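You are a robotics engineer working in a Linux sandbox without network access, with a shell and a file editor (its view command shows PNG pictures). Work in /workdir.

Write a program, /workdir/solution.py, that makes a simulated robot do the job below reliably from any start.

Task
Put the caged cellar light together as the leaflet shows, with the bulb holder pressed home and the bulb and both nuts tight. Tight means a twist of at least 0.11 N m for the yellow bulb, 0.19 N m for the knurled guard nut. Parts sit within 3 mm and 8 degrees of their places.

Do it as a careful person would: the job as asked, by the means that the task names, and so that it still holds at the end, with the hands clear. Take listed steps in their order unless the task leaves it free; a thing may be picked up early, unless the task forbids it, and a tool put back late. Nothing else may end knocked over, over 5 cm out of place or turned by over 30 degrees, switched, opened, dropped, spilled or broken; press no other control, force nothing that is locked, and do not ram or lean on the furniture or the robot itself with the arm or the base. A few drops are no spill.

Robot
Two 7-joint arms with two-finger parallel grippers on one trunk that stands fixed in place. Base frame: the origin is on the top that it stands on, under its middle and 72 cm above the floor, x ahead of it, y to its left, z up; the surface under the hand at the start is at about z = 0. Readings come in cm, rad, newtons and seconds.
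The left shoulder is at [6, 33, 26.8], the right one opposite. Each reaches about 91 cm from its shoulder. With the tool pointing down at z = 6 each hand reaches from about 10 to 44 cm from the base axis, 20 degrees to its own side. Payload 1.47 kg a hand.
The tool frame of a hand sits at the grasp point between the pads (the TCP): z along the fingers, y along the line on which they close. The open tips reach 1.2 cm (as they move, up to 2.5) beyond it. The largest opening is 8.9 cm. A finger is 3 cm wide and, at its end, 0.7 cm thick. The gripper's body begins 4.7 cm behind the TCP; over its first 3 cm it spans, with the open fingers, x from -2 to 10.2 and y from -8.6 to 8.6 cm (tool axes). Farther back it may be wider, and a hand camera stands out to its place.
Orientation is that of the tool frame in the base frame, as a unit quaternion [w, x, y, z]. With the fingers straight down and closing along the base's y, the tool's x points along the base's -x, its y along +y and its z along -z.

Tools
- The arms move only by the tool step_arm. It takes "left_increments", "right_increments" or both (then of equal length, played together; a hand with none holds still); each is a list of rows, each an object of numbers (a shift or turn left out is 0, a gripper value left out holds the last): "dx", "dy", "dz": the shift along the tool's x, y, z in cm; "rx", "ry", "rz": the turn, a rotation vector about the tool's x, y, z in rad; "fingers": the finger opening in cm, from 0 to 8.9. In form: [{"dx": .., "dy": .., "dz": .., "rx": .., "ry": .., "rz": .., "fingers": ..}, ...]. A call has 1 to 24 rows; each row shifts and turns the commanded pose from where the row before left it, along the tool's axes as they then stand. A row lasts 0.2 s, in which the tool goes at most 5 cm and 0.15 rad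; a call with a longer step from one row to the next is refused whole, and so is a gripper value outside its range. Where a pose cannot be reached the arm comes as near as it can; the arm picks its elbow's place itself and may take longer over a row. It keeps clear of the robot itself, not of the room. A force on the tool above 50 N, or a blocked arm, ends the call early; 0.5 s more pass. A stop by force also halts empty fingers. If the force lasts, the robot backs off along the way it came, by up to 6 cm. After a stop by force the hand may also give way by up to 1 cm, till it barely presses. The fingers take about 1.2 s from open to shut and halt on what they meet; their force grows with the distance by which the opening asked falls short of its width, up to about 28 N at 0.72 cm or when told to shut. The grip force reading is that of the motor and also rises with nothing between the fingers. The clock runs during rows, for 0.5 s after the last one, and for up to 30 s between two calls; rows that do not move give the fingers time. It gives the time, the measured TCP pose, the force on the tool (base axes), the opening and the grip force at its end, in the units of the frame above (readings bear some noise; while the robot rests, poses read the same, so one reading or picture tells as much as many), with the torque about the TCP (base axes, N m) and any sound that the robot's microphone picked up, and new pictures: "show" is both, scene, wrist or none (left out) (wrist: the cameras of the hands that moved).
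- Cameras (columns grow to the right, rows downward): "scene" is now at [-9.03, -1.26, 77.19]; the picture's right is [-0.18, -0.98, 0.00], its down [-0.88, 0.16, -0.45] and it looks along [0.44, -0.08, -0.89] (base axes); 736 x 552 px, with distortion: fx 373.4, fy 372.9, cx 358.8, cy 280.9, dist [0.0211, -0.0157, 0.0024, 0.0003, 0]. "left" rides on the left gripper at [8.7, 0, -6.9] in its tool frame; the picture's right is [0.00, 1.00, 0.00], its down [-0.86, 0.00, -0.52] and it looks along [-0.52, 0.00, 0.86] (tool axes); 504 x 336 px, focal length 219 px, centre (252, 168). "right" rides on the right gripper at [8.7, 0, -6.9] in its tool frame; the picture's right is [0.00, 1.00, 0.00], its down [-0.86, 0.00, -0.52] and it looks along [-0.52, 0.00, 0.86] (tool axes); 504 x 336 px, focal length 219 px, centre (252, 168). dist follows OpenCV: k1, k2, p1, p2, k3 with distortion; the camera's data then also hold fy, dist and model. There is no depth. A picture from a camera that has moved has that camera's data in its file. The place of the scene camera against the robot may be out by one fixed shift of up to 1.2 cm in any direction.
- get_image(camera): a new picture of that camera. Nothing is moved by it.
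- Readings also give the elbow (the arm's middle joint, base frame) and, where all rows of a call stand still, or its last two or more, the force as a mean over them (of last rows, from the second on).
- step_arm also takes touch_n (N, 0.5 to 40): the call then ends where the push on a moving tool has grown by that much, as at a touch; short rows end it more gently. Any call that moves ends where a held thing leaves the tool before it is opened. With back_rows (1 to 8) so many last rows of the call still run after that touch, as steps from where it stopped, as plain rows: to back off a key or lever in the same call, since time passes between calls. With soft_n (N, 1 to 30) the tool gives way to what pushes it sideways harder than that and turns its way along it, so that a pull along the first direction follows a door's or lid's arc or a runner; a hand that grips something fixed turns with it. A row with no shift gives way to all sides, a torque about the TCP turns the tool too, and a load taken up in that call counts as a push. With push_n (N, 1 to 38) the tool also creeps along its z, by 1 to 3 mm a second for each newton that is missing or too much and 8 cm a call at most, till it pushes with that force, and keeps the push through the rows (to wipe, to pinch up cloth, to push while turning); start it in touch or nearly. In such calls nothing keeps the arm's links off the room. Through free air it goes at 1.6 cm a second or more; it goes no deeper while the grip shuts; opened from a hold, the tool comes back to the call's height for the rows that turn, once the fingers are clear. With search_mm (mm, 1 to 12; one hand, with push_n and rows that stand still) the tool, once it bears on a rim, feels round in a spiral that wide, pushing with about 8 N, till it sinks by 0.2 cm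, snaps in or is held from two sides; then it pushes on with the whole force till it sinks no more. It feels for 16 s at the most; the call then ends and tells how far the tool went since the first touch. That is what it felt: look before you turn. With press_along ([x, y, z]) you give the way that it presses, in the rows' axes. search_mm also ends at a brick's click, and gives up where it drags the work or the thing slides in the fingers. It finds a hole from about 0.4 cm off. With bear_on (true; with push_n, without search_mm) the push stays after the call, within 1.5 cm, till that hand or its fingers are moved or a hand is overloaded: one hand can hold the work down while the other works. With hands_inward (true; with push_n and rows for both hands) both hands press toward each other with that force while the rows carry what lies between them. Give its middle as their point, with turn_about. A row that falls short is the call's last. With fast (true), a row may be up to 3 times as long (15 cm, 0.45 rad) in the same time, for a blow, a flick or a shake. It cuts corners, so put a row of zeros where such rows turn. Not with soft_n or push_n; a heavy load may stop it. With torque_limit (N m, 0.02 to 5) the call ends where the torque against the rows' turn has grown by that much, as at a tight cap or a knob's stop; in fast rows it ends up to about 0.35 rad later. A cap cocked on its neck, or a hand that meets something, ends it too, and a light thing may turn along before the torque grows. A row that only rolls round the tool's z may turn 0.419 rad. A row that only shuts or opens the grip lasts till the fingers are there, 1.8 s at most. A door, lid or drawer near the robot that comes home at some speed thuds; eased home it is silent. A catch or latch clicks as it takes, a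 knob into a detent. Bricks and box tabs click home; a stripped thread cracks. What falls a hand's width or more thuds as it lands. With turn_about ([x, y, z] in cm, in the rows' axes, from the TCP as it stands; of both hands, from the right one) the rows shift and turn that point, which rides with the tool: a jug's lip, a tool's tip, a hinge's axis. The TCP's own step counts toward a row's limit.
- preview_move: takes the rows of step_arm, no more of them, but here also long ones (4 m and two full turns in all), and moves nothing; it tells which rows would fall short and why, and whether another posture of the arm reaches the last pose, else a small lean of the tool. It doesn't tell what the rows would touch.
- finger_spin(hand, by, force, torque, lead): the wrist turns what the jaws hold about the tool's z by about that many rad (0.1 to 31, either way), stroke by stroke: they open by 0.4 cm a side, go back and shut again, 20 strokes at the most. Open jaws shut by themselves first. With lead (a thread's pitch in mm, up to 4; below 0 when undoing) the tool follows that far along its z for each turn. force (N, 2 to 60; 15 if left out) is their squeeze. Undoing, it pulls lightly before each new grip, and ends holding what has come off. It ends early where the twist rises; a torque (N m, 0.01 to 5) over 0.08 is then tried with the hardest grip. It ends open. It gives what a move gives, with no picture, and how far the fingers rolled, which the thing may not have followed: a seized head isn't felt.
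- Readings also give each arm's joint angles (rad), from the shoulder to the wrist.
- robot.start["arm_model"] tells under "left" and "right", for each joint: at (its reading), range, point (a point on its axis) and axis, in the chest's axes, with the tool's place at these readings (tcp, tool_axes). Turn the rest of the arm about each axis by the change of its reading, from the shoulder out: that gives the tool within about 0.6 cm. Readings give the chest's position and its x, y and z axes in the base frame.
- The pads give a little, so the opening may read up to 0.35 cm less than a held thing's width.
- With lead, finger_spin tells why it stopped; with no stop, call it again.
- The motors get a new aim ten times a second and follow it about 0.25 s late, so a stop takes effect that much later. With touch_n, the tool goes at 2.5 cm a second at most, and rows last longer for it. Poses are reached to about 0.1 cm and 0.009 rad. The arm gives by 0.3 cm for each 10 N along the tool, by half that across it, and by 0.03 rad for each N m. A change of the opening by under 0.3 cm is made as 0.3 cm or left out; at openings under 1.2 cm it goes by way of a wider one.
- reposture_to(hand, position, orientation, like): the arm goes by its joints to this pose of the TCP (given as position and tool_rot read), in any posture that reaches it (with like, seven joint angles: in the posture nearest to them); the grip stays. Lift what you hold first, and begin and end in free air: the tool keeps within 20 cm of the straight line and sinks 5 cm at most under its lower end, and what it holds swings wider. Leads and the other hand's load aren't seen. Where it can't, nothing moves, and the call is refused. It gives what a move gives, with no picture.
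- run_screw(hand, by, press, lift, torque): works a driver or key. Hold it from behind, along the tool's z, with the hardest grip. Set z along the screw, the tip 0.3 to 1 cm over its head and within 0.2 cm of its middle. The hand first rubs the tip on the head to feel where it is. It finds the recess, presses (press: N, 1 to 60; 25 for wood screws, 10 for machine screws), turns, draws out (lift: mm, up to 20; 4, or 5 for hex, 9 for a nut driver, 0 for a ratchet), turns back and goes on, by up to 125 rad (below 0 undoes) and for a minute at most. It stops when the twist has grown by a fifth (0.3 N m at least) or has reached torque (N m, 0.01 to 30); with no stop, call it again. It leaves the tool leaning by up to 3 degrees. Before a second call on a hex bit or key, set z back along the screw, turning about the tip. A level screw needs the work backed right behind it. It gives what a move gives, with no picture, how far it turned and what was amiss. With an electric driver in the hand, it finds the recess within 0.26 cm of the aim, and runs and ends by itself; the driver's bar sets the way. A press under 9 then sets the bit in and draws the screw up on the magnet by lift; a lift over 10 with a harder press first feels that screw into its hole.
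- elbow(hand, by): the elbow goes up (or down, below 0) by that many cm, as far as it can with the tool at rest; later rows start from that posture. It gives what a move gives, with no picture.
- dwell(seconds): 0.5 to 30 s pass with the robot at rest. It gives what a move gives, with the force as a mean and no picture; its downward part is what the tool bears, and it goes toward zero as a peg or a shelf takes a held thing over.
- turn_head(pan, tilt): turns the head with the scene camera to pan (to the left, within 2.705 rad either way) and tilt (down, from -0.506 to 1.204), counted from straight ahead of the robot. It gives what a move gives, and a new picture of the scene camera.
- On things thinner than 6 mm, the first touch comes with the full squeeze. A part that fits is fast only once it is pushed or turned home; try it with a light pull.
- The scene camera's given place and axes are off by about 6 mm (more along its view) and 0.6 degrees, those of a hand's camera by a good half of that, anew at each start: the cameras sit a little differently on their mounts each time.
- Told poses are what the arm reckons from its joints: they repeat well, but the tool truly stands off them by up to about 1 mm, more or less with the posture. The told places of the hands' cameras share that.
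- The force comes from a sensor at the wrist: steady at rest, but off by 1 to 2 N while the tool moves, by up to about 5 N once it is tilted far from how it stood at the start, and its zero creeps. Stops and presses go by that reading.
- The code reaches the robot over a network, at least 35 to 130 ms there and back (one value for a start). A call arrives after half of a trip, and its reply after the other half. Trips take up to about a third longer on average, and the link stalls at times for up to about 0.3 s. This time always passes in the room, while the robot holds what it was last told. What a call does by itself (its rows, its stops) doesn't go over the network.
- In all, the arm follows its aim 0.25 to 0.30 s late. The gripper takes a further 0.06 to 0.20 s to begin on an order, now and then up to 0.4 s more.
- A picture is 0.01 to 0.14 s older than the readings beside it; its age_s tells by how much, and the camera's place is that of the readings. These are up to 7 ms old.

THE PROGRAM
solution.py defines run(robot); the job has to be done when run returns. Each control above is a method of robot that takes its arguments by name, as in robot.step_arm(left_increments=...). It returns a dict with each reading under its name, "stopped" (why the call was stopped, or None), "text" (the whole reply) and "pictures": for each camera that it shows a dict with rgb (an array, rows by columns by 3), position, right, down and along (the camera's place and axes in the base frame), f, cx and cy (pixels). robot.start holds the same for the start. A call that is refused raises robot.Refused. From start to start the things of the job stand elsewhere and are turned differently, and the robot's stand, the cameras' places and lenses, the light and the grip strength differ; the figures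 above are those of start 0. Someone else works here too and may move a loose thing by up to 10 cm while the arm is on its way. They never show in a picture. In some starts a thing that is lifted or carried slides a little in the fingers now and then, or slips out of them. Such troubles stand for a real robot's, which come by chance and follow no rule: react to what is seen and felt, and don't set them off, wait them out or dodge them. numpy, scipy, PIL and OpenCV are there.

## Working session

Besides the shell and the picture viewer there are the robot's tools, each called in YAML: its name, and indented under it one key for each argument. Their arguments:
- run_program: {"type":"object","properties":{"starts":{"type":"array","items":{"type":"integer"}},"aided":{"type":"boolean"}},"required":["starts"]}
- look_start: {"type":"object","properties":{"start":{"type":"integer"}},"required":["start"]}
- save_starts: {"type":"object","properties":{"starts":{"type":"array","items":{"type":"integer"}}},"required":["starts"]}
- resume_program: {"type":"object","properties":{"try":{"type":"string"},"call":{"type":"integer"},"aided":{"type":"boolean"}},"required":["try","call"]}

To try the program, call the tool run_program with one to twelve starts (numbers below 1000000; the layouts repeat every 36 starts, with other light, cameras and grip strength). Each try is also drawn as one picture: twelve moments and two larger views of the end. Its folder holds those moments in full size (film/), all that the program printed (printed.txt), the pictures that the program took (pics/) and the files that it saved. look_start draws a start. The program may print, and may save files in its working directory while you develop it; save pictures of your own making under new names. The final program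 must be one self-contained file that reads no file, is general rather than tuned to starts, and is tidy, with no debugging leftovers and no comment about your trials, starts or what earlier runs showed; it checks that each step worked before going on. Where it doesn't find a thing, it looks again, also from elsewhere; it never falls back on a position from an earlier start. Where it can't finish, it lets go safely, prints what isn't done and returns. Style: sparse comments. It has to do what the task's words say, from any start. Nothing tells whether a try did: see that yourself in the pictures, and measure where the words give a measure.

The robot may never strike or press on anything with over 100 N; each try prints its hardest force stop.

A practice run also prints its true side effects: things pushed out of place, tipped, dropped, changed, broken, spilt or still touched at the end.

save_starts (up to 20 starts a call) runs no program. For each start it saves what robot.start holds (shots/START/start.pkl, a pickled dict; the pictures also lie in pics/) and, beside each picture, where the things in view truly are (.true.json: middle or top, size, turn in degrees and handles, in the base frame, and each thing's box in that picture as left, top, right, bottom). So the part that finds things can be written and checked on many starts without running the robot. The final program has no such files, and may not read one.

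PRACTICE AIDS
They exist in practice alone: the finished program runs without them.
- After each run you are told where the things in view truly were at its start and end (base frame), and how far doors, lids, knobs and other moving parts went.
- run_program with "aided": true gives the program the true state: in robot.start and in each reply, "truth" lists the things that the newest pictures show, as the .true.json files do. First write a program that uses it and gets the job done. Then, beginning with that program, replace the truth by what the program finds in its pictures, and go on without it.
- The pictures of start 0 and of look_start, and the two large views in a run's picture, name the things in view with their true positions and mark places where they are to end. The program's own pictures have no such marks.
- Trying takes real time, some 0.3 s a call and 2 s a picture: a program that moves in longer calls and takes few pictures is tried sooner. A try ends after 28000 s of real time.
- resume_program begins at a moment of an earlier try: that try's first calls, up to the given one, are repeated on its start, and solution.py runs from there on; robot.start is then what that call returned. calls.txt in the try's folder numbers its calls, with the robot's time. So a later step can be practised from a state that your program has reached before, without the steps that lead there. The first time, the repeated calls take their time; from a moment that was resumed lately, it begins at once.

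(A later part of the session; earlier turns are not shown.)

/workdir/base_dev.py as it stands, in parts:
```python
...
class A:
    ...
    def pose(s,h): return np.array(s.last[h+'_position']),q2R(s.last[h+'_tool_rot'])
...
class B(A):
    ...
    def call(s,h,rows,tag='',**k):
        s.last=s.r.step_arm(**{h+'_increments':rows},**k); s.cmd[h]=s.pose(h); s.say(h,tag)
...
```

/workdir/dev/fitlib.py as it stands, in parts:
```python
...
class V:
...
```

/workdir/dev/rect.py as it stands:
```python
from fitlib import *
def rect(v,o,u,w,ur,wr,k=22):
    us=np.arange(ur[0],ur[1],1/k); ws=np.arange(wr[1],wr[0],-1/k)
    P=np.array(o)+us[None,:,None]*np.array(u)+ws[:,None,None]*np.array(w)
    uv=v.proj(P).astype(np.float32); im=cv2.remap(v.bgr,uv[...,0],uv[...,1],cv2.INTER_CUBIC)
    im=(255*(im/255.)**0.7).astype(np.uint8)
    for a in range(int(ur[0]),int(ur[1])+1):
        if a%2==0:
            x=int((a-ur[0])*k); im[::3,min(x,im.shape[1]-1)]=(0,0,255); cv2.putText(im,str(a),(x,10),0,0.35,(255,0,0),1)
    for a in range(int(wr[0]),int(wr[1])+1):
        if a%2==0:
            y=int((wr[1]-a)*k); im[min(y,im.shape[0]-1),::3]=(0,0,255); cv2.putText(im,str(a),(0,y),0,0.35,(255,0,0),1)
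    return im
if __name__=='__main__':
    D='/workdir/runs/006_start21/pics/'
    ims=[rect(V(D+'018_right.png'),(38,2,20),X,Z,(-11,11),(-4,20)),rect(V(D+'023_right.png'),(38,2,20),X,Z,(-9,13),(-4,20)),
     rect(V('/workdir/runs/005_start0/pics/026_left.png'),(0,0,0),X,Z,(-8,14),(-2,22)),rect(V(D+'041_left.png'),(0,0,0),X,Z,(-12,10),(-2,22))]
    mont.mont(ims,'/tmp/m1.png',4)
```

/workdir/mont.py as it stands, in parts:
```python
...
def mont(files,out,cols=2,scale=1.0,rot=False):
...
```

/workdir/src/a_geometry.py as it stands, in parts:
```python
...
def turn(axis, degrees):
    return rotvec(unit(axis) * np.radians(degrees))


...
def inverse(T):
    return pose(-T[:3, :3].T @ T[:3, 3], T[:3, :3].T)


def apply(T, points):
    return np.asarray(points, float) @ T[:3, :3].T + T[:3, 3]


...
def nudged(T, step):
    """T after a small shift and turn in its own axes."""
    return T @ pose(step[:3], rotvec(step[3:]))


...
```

View /tmp/m1.png

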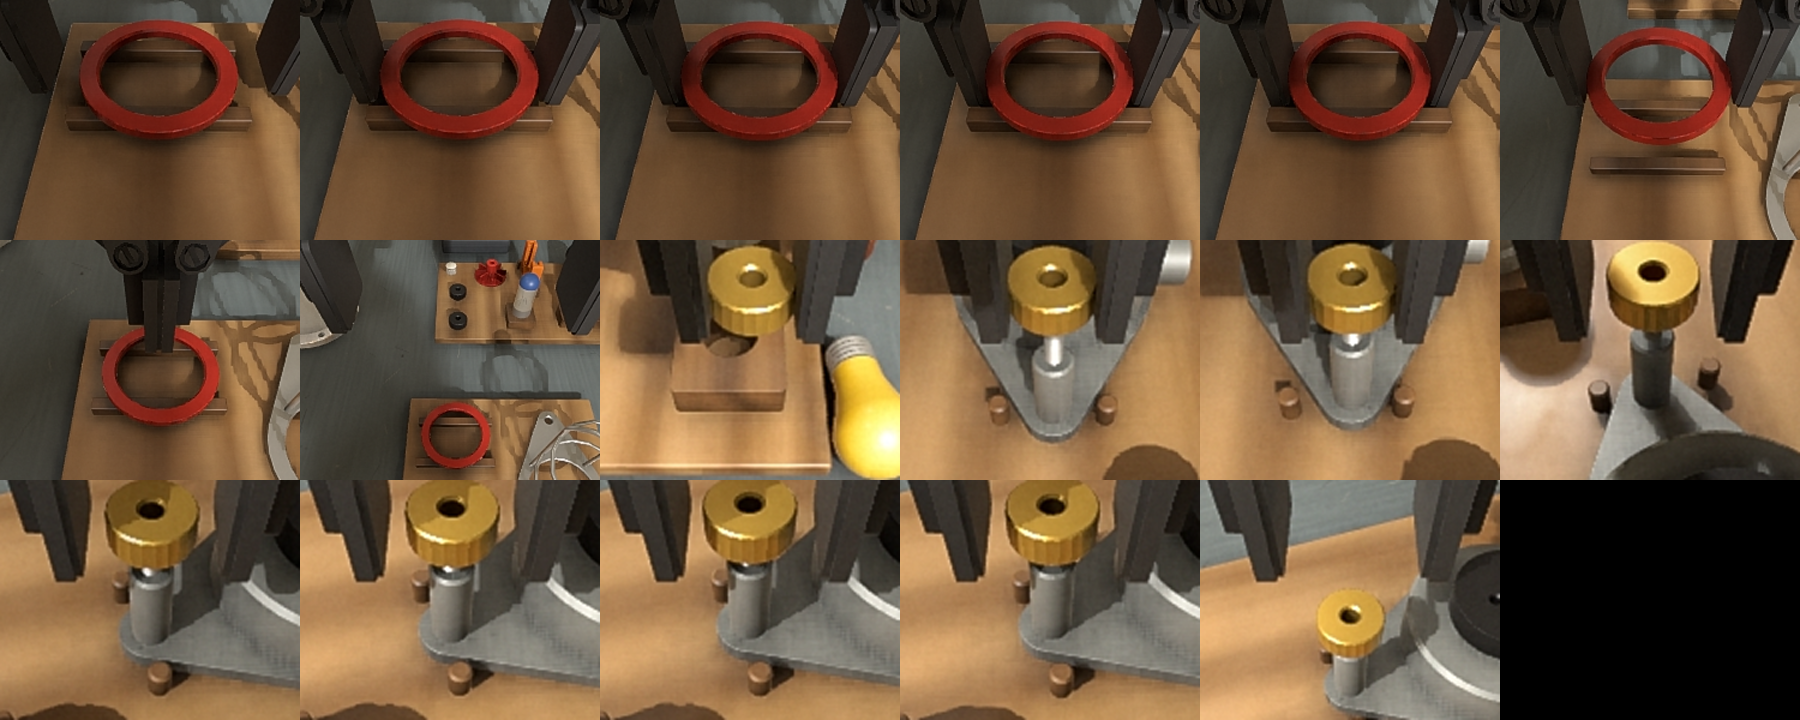

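```bash
cd /workdir
cd dev; python3 - <<'E'
from rect import *
import pickle
_,cams=pickle.load(open('/tmp/base.pkl','rb'))
def W(f):
    v=V('/workdir/runs/'+f+'.png'); v.T=nudged(v.told,cams.get(v.key,np.zeros(6))); return v
u=turn(Z,-54.3)@Y
ims=[rect(W('005_start0/pics/021_left'),(41.06,7.64,1.2),u,Z,(-6,6),(-1,14),36),rect(W('005_start0/pics/019_left'),(41.06,7.64,1.2),turn(Z,-54.3+45)@Y,Z,(-6,6),(-1,14),36)]
v=W('005_start0/pics/011_left'); C=v.T@inverse(v.told)
told=v.told; R=np.array([[0,1,0],[-0.856,0,-0.517],[-0.517,0,0.856]]).T
tool=told@inverse(pose((8.72,0,-6.93),R))
for sg in(1,-1): ims.append(rect(v,apply(tool,(0,sg*4.435,0)),tool[:3,0],-tool[:3,2],(-4,4),(-3,6),60))
mont.mont(ims,'/tmp/m1.png',4)
E
```

```text
(no output)
```

View /tmp/m1.png

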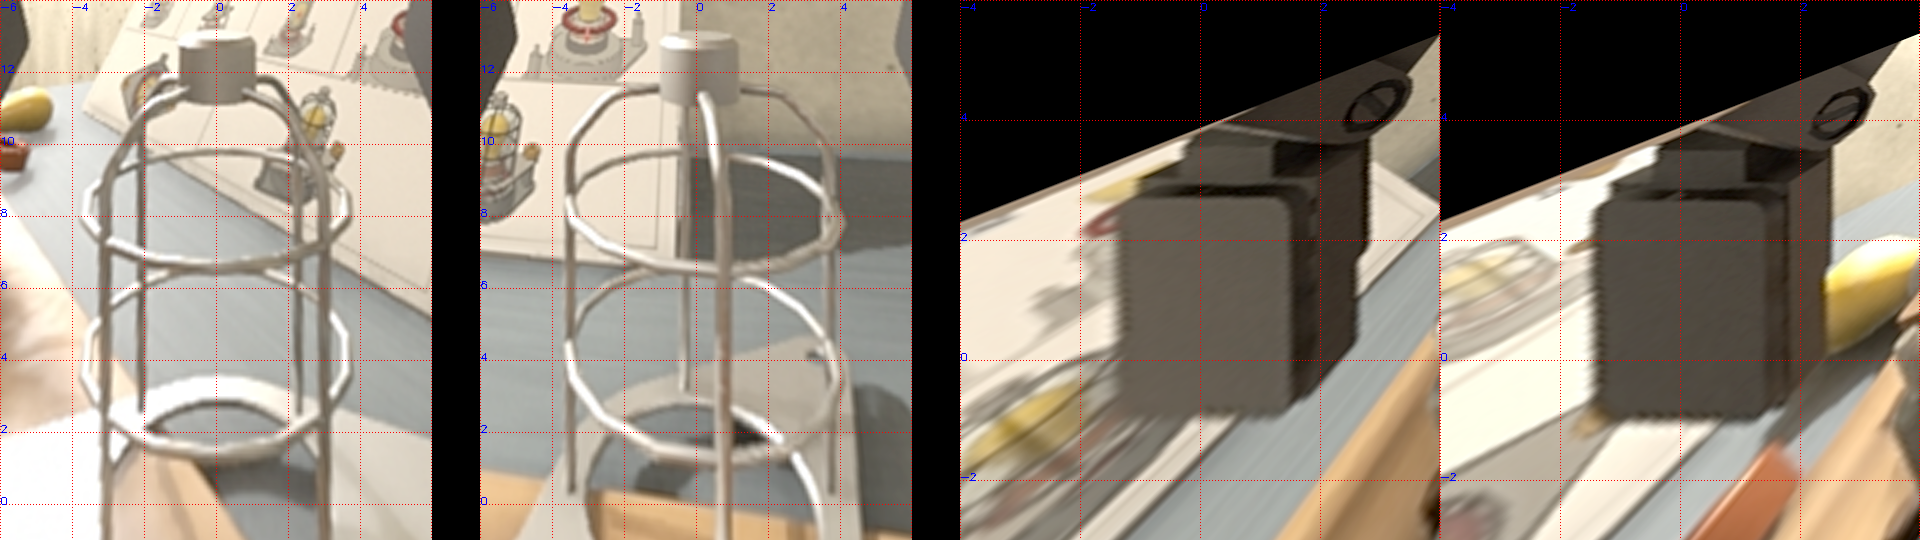

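```bash
cd /workdir; ls; cat src/a_geometry.py
```

```text
base_dev.py
dev
lib_dev.py
mont.py
pics
runs
shots
solution.py
src
start0
tab.py
"""Assembles the caged cellar light: holder, collar, bulb, gasket, globe, guard and two nuts.

Lengths are in cm. Poses are 4x4 matrices in the base frame. Every part has its z along its
axis, pointing up as it stands in the finished light, and its origin in its lowest face.
"""
import itertools

import cv2
import numpy as np
from scipy.spatial.transform import Rotation

X, Y, Z = np.eye(3)


def unit(v):
    v = np.asarray(v, float)
    return v / np.maximum(np.linalg.norm(v, axis=-1, keepdims=True), 1e-9)


def norm(v):
    return float(np.linalg.norm(v))


def rotvec(v):
    return cv2.Rodrigues(np.asarray(v, float))[0]


def turn(axis, degrees):
    return rotvec(unit(axis) * np.radians(degrees))


def turn_between(A, B):
    """Rotation vector, in base axes, that takes the attitude of A to that of B."""
    return Rotation.from_matrix(B[:3, :3] @ A[:3, :3].T).as_rotvec()


def angle(a, b):
    return float(np.degrees(np.arccos(np.clip(unit(a) @ unit(b), -1, 1))))


def swing(a, b):
    """Shortest rotation that takes direction a to direction b."""
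    axis = np.cross(a, b)
    if norm(axis) < 1e-8:
        axis = np.cross(a, X if abs(unit(a)[0]) < 0.9 else Y)
    return turn(axis, angle(a, b))


def pose(p=(0, 0, 0), R=None):
    T = np.eye(4)
    T[:3, 3] = p
    if R is not None:
        T[:3, :3] = R
    return T


def inverse(T):
    return pose(-T[:3, :3].T @ T[:3, 3], T[:3, :3].T)


def apply(T, points):
    return np.asarray(points, float) @ T[:3, :3].T + T[:3, 3]


def local(T, points):
    return (np.asarray(points, float) - T[:3, 3]) @ T[:3, :3]


def shifted(T, by):
    return pose(T[:3, 3] + by, T[:3, :3])


def nudged(T, step):
    """T after a small shift and turn in its own axes."""
    return T @ pose(step[:3], rotvec(step[3:]))


def between(A, B, s):
    return pose(A[:3, 3] + s * (B[:3, 3] - A[:3, 3]), rotvec(s * turn_between(A, B)) @ A[:3, :3])


def circle(radius, z, at=(0, 0), count=None, span=(0, 360)):
    """Points and tangents of a level circle or arc."""
    count = count or int(np.clip(radius * 14 * (span[1] - span[0]) / 360, 8, 56))
    a = np.radians(span[0] + (np.arange(count) + 0.5) / count * (span[1] - span[0]))
    return (np.c_[at[0] + radius * np.cos(a), at[1] + radius * np.sin(a), np.full(count, float(z))],
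            np.c_[-np.sin(a), np.cos(a), np.zeros(count)])


def line(a, b, count):
    a, b = np.array(a, float), np.array(b, float)
    s = (np.arange(count)[:, None] + 0.5) / count
    return a + s * (b - a), np.tile(unit(b - a), (count, 1))


def joined(curves):
    return tuple(np.concatenate(c) for c in zip(*curves))


class Box:
    def __init__(self, low, high, frame=None):
        self.middle, self.half = np.add(low, high) / 2, np.abs(np.subtract(high, low)) / 2
        self.frame = frame

    def distance(self, points):
        q = np.abs((points if self.frame is None else local(self.frame, points)) - self.middle) - self.half
        return np.linalg.norm(np.maximum(q, 0), axis=-1) + np.minimum(q.max(-1), 0)


class Outline:
    """Signed distance to a plane polygon, kept as a table."""
    CELL = 0.04

    def __init__(self, polygon):
        self.low = polygon.min(0) - 2
        size = ((polygon.max(0) + 2 - self.low) / self.CELL).astype(int) + 1
        mask = np.zeros(size[::-1], np.uint8)
        cv2.fillPoly(mask, [np.round((polygon - self.low) / self.CELL * 16).astype(np.int32)], 1, shift=4)
        outside, inside = (cv2.distanceTransform(m, cv2.DIST_L2, cv2.DIST_MASK_PRECISE) for m in (1 - mask, mask))
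        self.table = (outside - np.maximum(inside - 1, 0)) * self.CELL

    def distance(self, u, v):
        u, v = (u - self.low[0]) / self.CELL, (v - self.low[1]) / self.CELL
        i, j = np.clip(u, 0, self.table.shape[1] - 1), np.clip(v, 0, self.table.shape[0] - 1)
        return self.table[(j + 0.5).astype(int), (i + 0.5).astype(int)] + np.hypot(u - i, v - j) * self.CELL


class Plate:
    def __init__(self, polygon, low, high):
        self.outline, self.middle, self.half = Outline(polygon), (low + high) / 2, (high - low) / 2

    def distance(self, points):
        across = self.outline.distance(points[..., 0], points[..., 1])
        along = np.abs(points[..., 2] - self.middle) - self.half
        return np.hypot(np.maximum(across, 0), np.maximum(along, 0)) + np.minimum(np.maximum(across, along), 0)


class Turned:
    """A body of revolution. Its (radius, z) profile runs outward below and inward on top."""

    def __init__(self, profile, at=(0, 0), spacing=0.45):
        self.profile, self.at = np.array(profile, float), np.array([*at, 0.0])
        p = self.profile
        solid = p[0, 0] == 0
        self.outline = Outline(np.r_[p, p[::-1] * (-1, 1)] if solid else p)
        ends = p[1:] if solid else np.roll(p, -1, 0)
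        sides = ends - p[:len(ends)]
        flanks = []
        for start, side in zip(p, sides):
            if side[1] > 1e-6:
                count = max(1, round(norm(side) / spacing))
                flanks += [(*(start + side * (k + 0.5) / count), *unit(side)) for k in range(count)]
        self.flanks = np.array(flanks)
        self.rims = [circle(*p[k], at) for k in range(len(sides))
                     if p[k, 0] > 0 and angle(sides[k - 1], sides[k]) > 35]

    def distance(self, points):
        q = points - self.at
        return self.outline.distance(np.hypot(q[..., 0], q[..., 1]), q[..., 2])

    def limbs(self, eye):
        """Where the flanks turn away from the eye: points, tangents and whether each exists."""
        e = eye - self.at
        r, z, dr, dz = np.tile(self.flanks, (2, 1)).T
        cosine = (r + dr / dz * (e[2] - z)) / max(np.hypot(e[0], e[1]), 1e-6)
        a = np.arctan2(e[1], e[0]) + np.repeat([1, -1], len(self.flanks)) * np.arccos(np.clip(cosine, -1, 1))
        c, s = np.cos(a), np.sin(a)
        points = np.c_[r * c, r * s, z]
        return points + self.at, unit(np.cross(np.c_[dz * c, dz * s, -dr], points - e)), np.abs(cosine) < 1


class Shape:
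    """Solid bodies, and the edges by which they are recognised."""

    def __init__(self, bodies, curves=(), unseen=(), clear=False):
        self.bodies, self.clear = [*bodies, *unseen], clear
        self.turned = [b for b in bodies if isinstance(b, Turned)]
        curves = [*curves, *(rim for b in self.turned for rim in b.rims)]
        self.curves = joined(curves) if curves else (np.zeros((0, 3)), np.zeros((0, 3)))

    def distance(self, points):
        return np.minimum.reduce([b.distance(points) for b in self.bodies])

    def edges(self, eye):
        return joined([(*self.curves, np.ones(len(self.curves[0]), bool)), *(b.limbs(eye) for b in self.turned)])
```

```bash
cd /workdir; cat src/c_kinematics.py; cat base_dev.py; cat dev/fitlib.py; cat dev/mk.sh; ls dev runs
```

```text
from a_geometry import *  # build: drop


class Linkage:
    """Kinematics of one arm, for many postures at once."""

    def __init__(self, model, chest):
        self.rest, self.range = np.array(model['at']), np.array(model['range'])
        self.points, self.axes = apply(chest, model['point']), unit(np.array(model['axis']) @ chest[:3, :3].T)
        u, _, v = np.linalg.svd(np.array(model['tool_axes']).T)
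        self.tool = chest @ pose(model['tcp'], u @ v)
        self.cross = np.array([np.cross(np.eye(3), a) for a in self.axes])

    def chain(self, q):
        """Joint points, joint axes and tool poses for postures q."""
        a = (np.atleast_2d(q) - self.rest)[..., None, None]
        turns = np.eye(3) + np.sin(a) * self.cross + (1 - np.cos(a)) * (self.cross @ self.cross)
        points, axes = np.empty((2, len(a), 7, 3))
        R, p = turns[:, 0], self.points[0]
        points[:, 0], axes[:, 0] = p, self.axes[0]
        for k in range(1, 7):
            p = p + R @ (self.points[k] - self.points[k - 1])
            points[:, k], axes[:, k] = p, R @ self.axes[k]
            R = R @ turns[:, k]
        T = np.tile(np.eye(4), (len(a), 1, 1))
        T[:, :3, :3], T[:, :3, 3] = R @ self.tool[:3, :3], p + R @ (self.tool[:3, 3] - self.points[6])
        return points, axes, T

    def solve(self, goals, seeds, rounds=30, margin=0.06):
        """Postures near the seeds that reach the goal poses, and which of them do."""
        q = np.array(np.atleast_2d(seeds), float)
        goals = np.broadcast_to(goals, (len(q), 4, 4))
        low, high = self.range[:, 0] + margin, self.range[:, 1] - margin
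        done, live = np.zeros(len(q), bool), np.arange(len(q))
        for _ in range(rounds):
            points, axes, T = self.chain(q[live])
            miss = np.c_[(goals[live, :3, 3] - T[:, :3, 3]) / 30,
                         Rotation.from_matrix(goals[live, :3, :3] @ T[:, :3, :3].transpose(0, 2, 1)).as_rotvec()]
            size = np.linalg.norm(miss, axis=1)
            far = size > 5e-4
            done[live[~far]] = True
            live, miss, size = live[far], miss[far], size[far]
            if not len(live):
                break
            J = np.concatenate([np.cross(axes, T[:, None, :3, 3] - points) / 30, axes], 2)[far]
            free = np.clip(np.minimum(q[live] - low, high - q[live]) / 0.4, 0.03, 1)[..., None]
            A = J.transpose(0, 2, 1) @ (J * free) + (1e-4 + 0.02 * size ** 2)[:, None, None] * np.eye(6)
            step = (J * free @ np.linalg.solve(A, miss[..., None]))[..., 0]
            step *= np.minimum(1, 0.7 / np.abs(step).max(1, keepdims=True))
            q[live] = np.clip(q[live] + step, low, high)
        return q, done
import numpy as np, pickle
from scipy.spatial.transform import Rotation as Rot
def q2R(q): return Rot.from_quat([q[1],q[2],q[3],q[0]]).as_matrix()
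def Rz(a): return Rot.from_euler('z',a,degrees=True).as_matrix()
def Ry(a): return Rot.from_euler('y',a,degrees=True).as_matrix()
def Rx(a): return Rot.from_euler('x',a,degrees=True).as_matrix()
DOWN=np.diag([-1.,1,-1])
CAM=np.array([8.7,0,-6.9]); ALONG=np.array([-0.517,0,0.856])
class A:
    def __init__(s,robot):
        s.r=robot; s.last=robot.start; s.log=[]
        s.cmd={h:s.pose(h) for h in('left','right')}
    def pose(s,h): return np.array(s.last[h+'_position']),q2R(s.last[h+'_tool_rot'])
    def move(s,h,p,R=None,show=None,v=3,w=0.12,fingers=None,**k):
        p0,R0=s.cmd[h]; p=np.array(p,float)
        if R is None: R=R0
        rv=Rot.from_matrix(R0.T@R).as_rotvec()
        n=int(max(1,np.ceil(np.linalg.norm(p-p0)/v),np.ceil(np.linalg.norm(rv)/w)))
        rows=[]
        for i in range(n):
            Ri=R0@Rot.from_rotvec(rv*i/n).as_matrix()
            d=Ri.T@(p-p0)/n
            rows.append(dict(dx=d[0],dy=d[1],dz=d[2],rx=rv[0]/n,ry=rv[1]/n,rz=rv[2]/n))
            if fingers is not None: rows[-1]['fingers']=fingers
        while rows:
            kw={h+'_increments':rows[:24]}; rows=rows[24:]
            if show and not rows: kw['show']=show
            s.last=s.r.step_arm(**kw,**k)
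            if s.last['stopped']: break
        s.log.append(s.last)
        pm,Rm=s.pose(h)
        ang=np.degrees(Rot.from_matrix(Rm@R.T).as_rotvec())
        s.cmd[h]=(p,R)
        if s.last['stopped'] or np.linalg.norm(pm-p)>0.5 or np.linalg.norm(ang)>2: s.cmd[h]=(pm,Rm)
        print(h,np.round(p,2),'err',np.round(pm-p,2),np.round(ang,1),s.last['stopped'],'F',s.last[h+'_ft_force'],'q',np.round(s.last[h+'_joint angles'],2))
        return s.last
    def grip(s,h,wd):
        s.last=s.r.step_arm(**{h+'_increments':[dict(fingers=wd)]})
        print(h,'grip',wd,s.last[h+'_width'],s.last[h+'_grasp_force'],s.last['stopped'])
        return s.last[h+'_width']
    def lookat(s,h,target,dist,yaw,tilt,show='wrist'):
        R=Rz(yaw)@Ry(-tilt)@DOWN
        p=np.array(target)-dist*(R@ALONG)-R@CAM
        return s.move(h,p,R,show=show)
class B(A):
    def __init__(s,robot,model=None):
        super().__init__(robot)
        st=robot.start
        m=st.get('arm_model') or pickle.load(open('/workdir/shots/0/start.pkl','rb'))['arm_model']
        s.K={h:Linkage(m[h],pose(st['chest position'])) for h in('left','right')}
    def ik(s,h,T,cur=0.3):
        K=s.K[h]; q0=np.array(s.last[h+'_joint angles']); rng=np.random.default_rng(0)
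        seeds=np.r_[[q0],q0+rng.normal(0,0.5,(60,7)),rng.uniform(*K.range.T,(200,7))]
        q,ok=K.solve(T,np.clip(seeds,*K.range.T)); q=q[ok]; P=K.chain(q)[0]
        m=np.minimum(q-K.range[:,0],K.range[:,1]-q)
        c=cur*np.abs(q-q0).sum(1)-P[:,3,2]/8+(np.maximum(0.6-m,0)**2).sum(1)*8+np.abs(q[:,2])*.3
        return q[c.argmin()]
    def rep(s,h,p,R,q=None,cur=0.3):
        T=pose(p,R)
        if q is None: q=s.ik(h,T,cur)
        x,y,z,w=Rot.from_matrix(R).as_quat(); t0=s.last['t']
        try: s.last=s.r.reposture_to(hand=h,position=[float(v) for v in p],orientation=[w,x,y,z],like=[float(v) for v in q])
        except s.r.Refused as e: print('refused',e); return
        s.cmd[h]=(np.array(p,float),R); qq=np.array(s.last[h+'_joint angles'])
        print('rep',h,np.round(p,1),'err',np.round(s.pose(h)[0]-p,2),'q',np.round(q,2),'dq',np.round(qq-q,2),'fk',np.round(s.K[h].chain(qq)[2][0,:3,3]-s.pose(h)[0],2),'dt',round(s.last['t']-t0,1),s.last['stopped'])
    def extra(s):
        return [l for l in s.last['text'].split('\n') if not l.startswith(('left_','right_','chest','head','t:'))]
    def call(s,h,rows,tag='',**k):
        s.last=s.r.step_arm(**{h+'_increments':rows},**k); s.cmd[h]=s.pose(h); s.say(h,tag)
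    def say(s,h,tag=''):
        L=s.last; print(tag,'t',L['t'],L[h+'_position'],'F',L[h+'_ft_force'],'M',L[h+'_wrist_torque'],'w',L[h+'_width'],L[h+'_grasp_force'],(L['stopped'] or '')[:90],[e[:260] for e in s.extra() if 'joints allow' not in e and not e.startswith('stopped')])
    def spin(s,h,**k):
        s.last=s.r.finger_spin(hand=h,**k); s.cmd[h]=s.pose(h); s.say(h,'spin %s'%k); print('   q7',s.last[h+'_joint angles'][6],'yaw',np.round(np.degrees(Rot.from_matrix(s.pose(h)[1]@DOWN.T).as_rotvec()),1))
    def go(s,h,p,R=None,**k):
        import io,contextlib
        with contextlib.redirect_stdout(io.StringIO()): s.move(h,p,R,**k)
        if s.last['stopped'] or 'reach' in s.last['text'] or k.get('show') or 'touch_n' in k: s.say(h,'go %s'%np.round(p,2))
def tipz(w): return 1.2+np.sqrt(5.5**2-(3.5465-(8.87-w)/2)**2)-4.2039
import sys,json,glob,os
sys.path.insert(0,'/workdir/src'); sys.path.insert(0,'/workdir')
from a_geometry import *
import mont
class V:
    def __init__(s,f):
        j=json.load(open(f[:-4]+'.json')); s.name=f
        s.bgr=cv2.imread(f); s.img=cv2.GaussianBlur(s.bgr.astype(np.float32),(0,0),0.6)
        R=np.array([j['right'],j['down'],j['along']]).T; u,_,vt=np.linalg.svd(R)
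        s.told=pose(j['position'],u@vt); s.f=j['f']; s.c=np.array([j['cx'],j['cy']])-0.5
        s.key=f.split('_start')[-1].split('/')[0]+f.split('_')[-1][0]
        s.T=s.told
    def proj(s,P):
        q=local(s.T,P); return q[...,:2]/np.maximum(q[...,2:],0.1)*s.f+s.c
    def ray(s,u,v): return s.T[:3,:3]@np.array([(u-s.c[0])/s.f,(v-s.c[1])/s.f,1])
    def onz(s,u,v,z):
        d=s.ray(u,v); return s.T[:3,3]+d*(z-s.T[2,3])/d[2]
STEPS=np.r_[np.arange(0.15,2,0.15),np.arange(2,12,0.35)]
FM=np.zeros((336,504),np.uint8)
for sg in(1,-1): cv2.fillPoly(FM,[np.array([(252+sg*x,y) for x,y in[(70,200),(110,200),(160,285),(252,300),(252,336),(110,336),(70,260)]],np.int32)],1)
def visible(shape,T,v,others=(),fm=True):
    eye=local(T,v.T[:3,3]); P,t,ok=shape.edges(eye)
    if not shape.clear:
        ok=ok&(shape.distance(P[:,None]+unit(eye-P)[:,None]*STEPS[:,None]).min(1)>-0.045)
    W=apply(T,P); d=unit(v.T[:3,3]-W)
    for s2,T2 in others: ok&=s2.distance(local(T2,W[:,None]+d[:,None]*STEPS[:,None])).min(1)>-0.045
    uv=v.proj(W); tt=v.proj(apply(T,P+0.01*t))-uv; n=unit(tt)[:,::-1]*(1,-1)
    ok&=(uv[:,0]>4)&(uv[:,0]<499)&(uv[:,1]>4)&(uv[:,1]<328)&(local(v.T,W)[:,2]>1)
    if fm:
        ii=np.clip(uv,0,(503,335)).astype(int); ok&=FM[ii[:,1],ii[:,0]]==0
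    return uv,n,ok
def measure(v,uv,n,reach):
    s=np.arange(-reach-1,reach+1.01,0.5); t=n[:,::-1]*(1,-1); prof=0
    for k in(-1,0,1):
        g=(uv[:,None]+s[None,:,None]*n[:,None]+k*t[:,None]).astype(np.float32)
        prof=prof+cv2.remap(v.img,g[...,0],g[...,1],cv2.INTER_LINEAR,borderMode=cv2.BORDER_REPLICATE)/3
    G=np.linalg.norm(prof[:,2:]-prof[:,:-2],axis=2); s=s[1:-1]
    pk=(G[:,1:-1]>=G[:,:-2])&(G[:,1:-1]>G[:,2:])&(G[:,1:-1]>4)
    sc=pk*G[:,1:-1]/(G[:,1:-1]+15)*np.exp(-0.5*(s[1:-1]/(0.6*reach))**2)
    k=sc.argmax(1)+1; i=np.arange(len(k)); a,b,c=G[i,k-1],G[i,k],G[i,k+1]
    off=s[k]+0.25*(a-c)/np.minimum(a-2*b+c,-1e-6)
    return np.where(sc.max(1)>0,off,0),(sc.max(1)>0)*b/(b+15)
def fit(build,params,free,views,reaches=(6,5,4,3,2,2,2),cams=None,freecam=False,sig=None,fm=True):
    """build(params)->list of (shape,T,used)"""
    cams=cams if cams is not None else {}
    keys=sorted({v.key for v in views})
    for k in keys: cams.setdefault(k,np.zeros(6))
    def setc():
        for v in views: v.T=nudged(v.told,cams[v.key])
    for reach in reaches:
        setc(); objs=build(params); M=[]
        for oi,(sh,T,used) in enumerate(objs):
            if not used: continue
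            for v in views:
                uv,n,ok=visible(sh,T,v,[(o[0],o[1]) for j,o in enumerate(objs) if j!=oi and not o[0].clear],fm)
                if ok.sum()<3: continue
                off,w=measure(v,uv[ok],n[ok],reach)
                M.append((oi,v,ok,n[ok],uv[ok]+off[:,None]*n[ok],w))
        def res(objs):
            out=[]
            for oi,v,ok,n,tg,w in M:
                sh,T,_=objs[oi]; P=sh.edges(local(T,v.T[:3,3]))[0]
                if len(P)!=len(ok): return None
                out.append(((v.proj(apply(T,P[ok]))-tg)*n).sum(1))
            return np.concatenate(out)
        r=res(objs); w=np.concatenate([m[5] for m in M]); J=[]; pri=[]; cur=[]
        for k in free:
            for h in(1e-3,-1e-3):
                r2=res(build({**params,k:params[k]+h}))
                if r2 is not None: break
            J.append((r2-r)/h); pri.append(1/(sig or {}).get(k,0.5)); cur.append(0)
        if freecam:
            for k in keys:
                for i in range(6):
                    h=1e-3 if i<3 else 1e-4
                    cams[k][i]+=h; setc(); J.append((res(objs)-r)/h); cams[k][i]-=h
                    pri.append(1/0.1 if i<3 else 1/0.002); cur.append(cams[k][i])
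            setc()
        J=np.array(J).T; pri=np.array(pri); d=np.zeros(J.shape[1])
        for it in range(5):
            ww=w/(1+((r+J@d)/(0.25*reach))**2)
            d=-np.linalg.solve(J.T@(J*ww[:,None])+np.diag(pri**2),J.T@(ww*r)+pri**2*np.array(cur))
        for i,k in enumerate(free): params[k]+=d[i]
        if freecam:
            for j,k in enumerate(keys): cams[k]+=d[len(free)+6*j:len(free)+6*j+6]
    setc(); e=r+J@d
    print('n',len(r),'median',np.round(np.median(np.abs(e[w>0])),3),'found',np.round((w>0).mean(),2),{k:round(float(params[k]),3) for k in free})
    if freecam: print({k:np.round(np.r_[c[:3],np.degrees(c[3:])],3).tolist() for k,c in cams.items()})
    return params,cams
def overlay(objs,views,out,cols=3,size=560,focus=None,rad=None,fm=True):
    ims=[]
    for v in views:
        pts=[]
        for oi,(sh,T,used) in enumerate(objs):
            if used:
                uv,n,ok=visible(sh,T,v,[(o[0],o[1]) for j,o in enumerate(objs) if j!=oi and not o[0].clear],fm); pts.append(uv[ok])
        pts=np.concatenate(pts)
        if focus is not None:
            c=v.proj(np.array(focus,float)); h=rad*v.f/local(v.T,focus)[2]
        elif len(pts): c=(pts.min(0)+pts.max(0))/2; h=(pts.max(0)-pts.min(0)).max()/2+10
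        else: continue
        k=size/2/h; A=np.array([[-k,0,size/2+k*c[0]],[0,-k,size/2+k*c[1]]])
        im=cv2.warpAffine(v.bgr,A,(size,size),flags=cv2.INTER_CUBIC)
        for p in pts@A[:,:2].T+A[:,2]: cv2.circle(im,tuple((p*4).astype(int)),5,(0,255,0),-1,cv2.LINE_AA,2)
        ims.append(im)
    mont.mont(ims,out,cols)
#!/bin/bash
# usage: mk.sh experiment.py  -> solution.py
cd /workdir; cat src/a_geometry.py <(grep -v 'build: drop' src/c_kinematics.py) base_dev.py $1 > solution.py
dev:
e1.py
e2.py
e3.py
e4.py
e5.py
fit_base.py
fit_parts.py
fitlib.py
mk.sh
rect.py
tri.py

runs:
002_start1
004_start0
005_start0
006_start21
007_start21
008_start21
009_start21
010_start21
```

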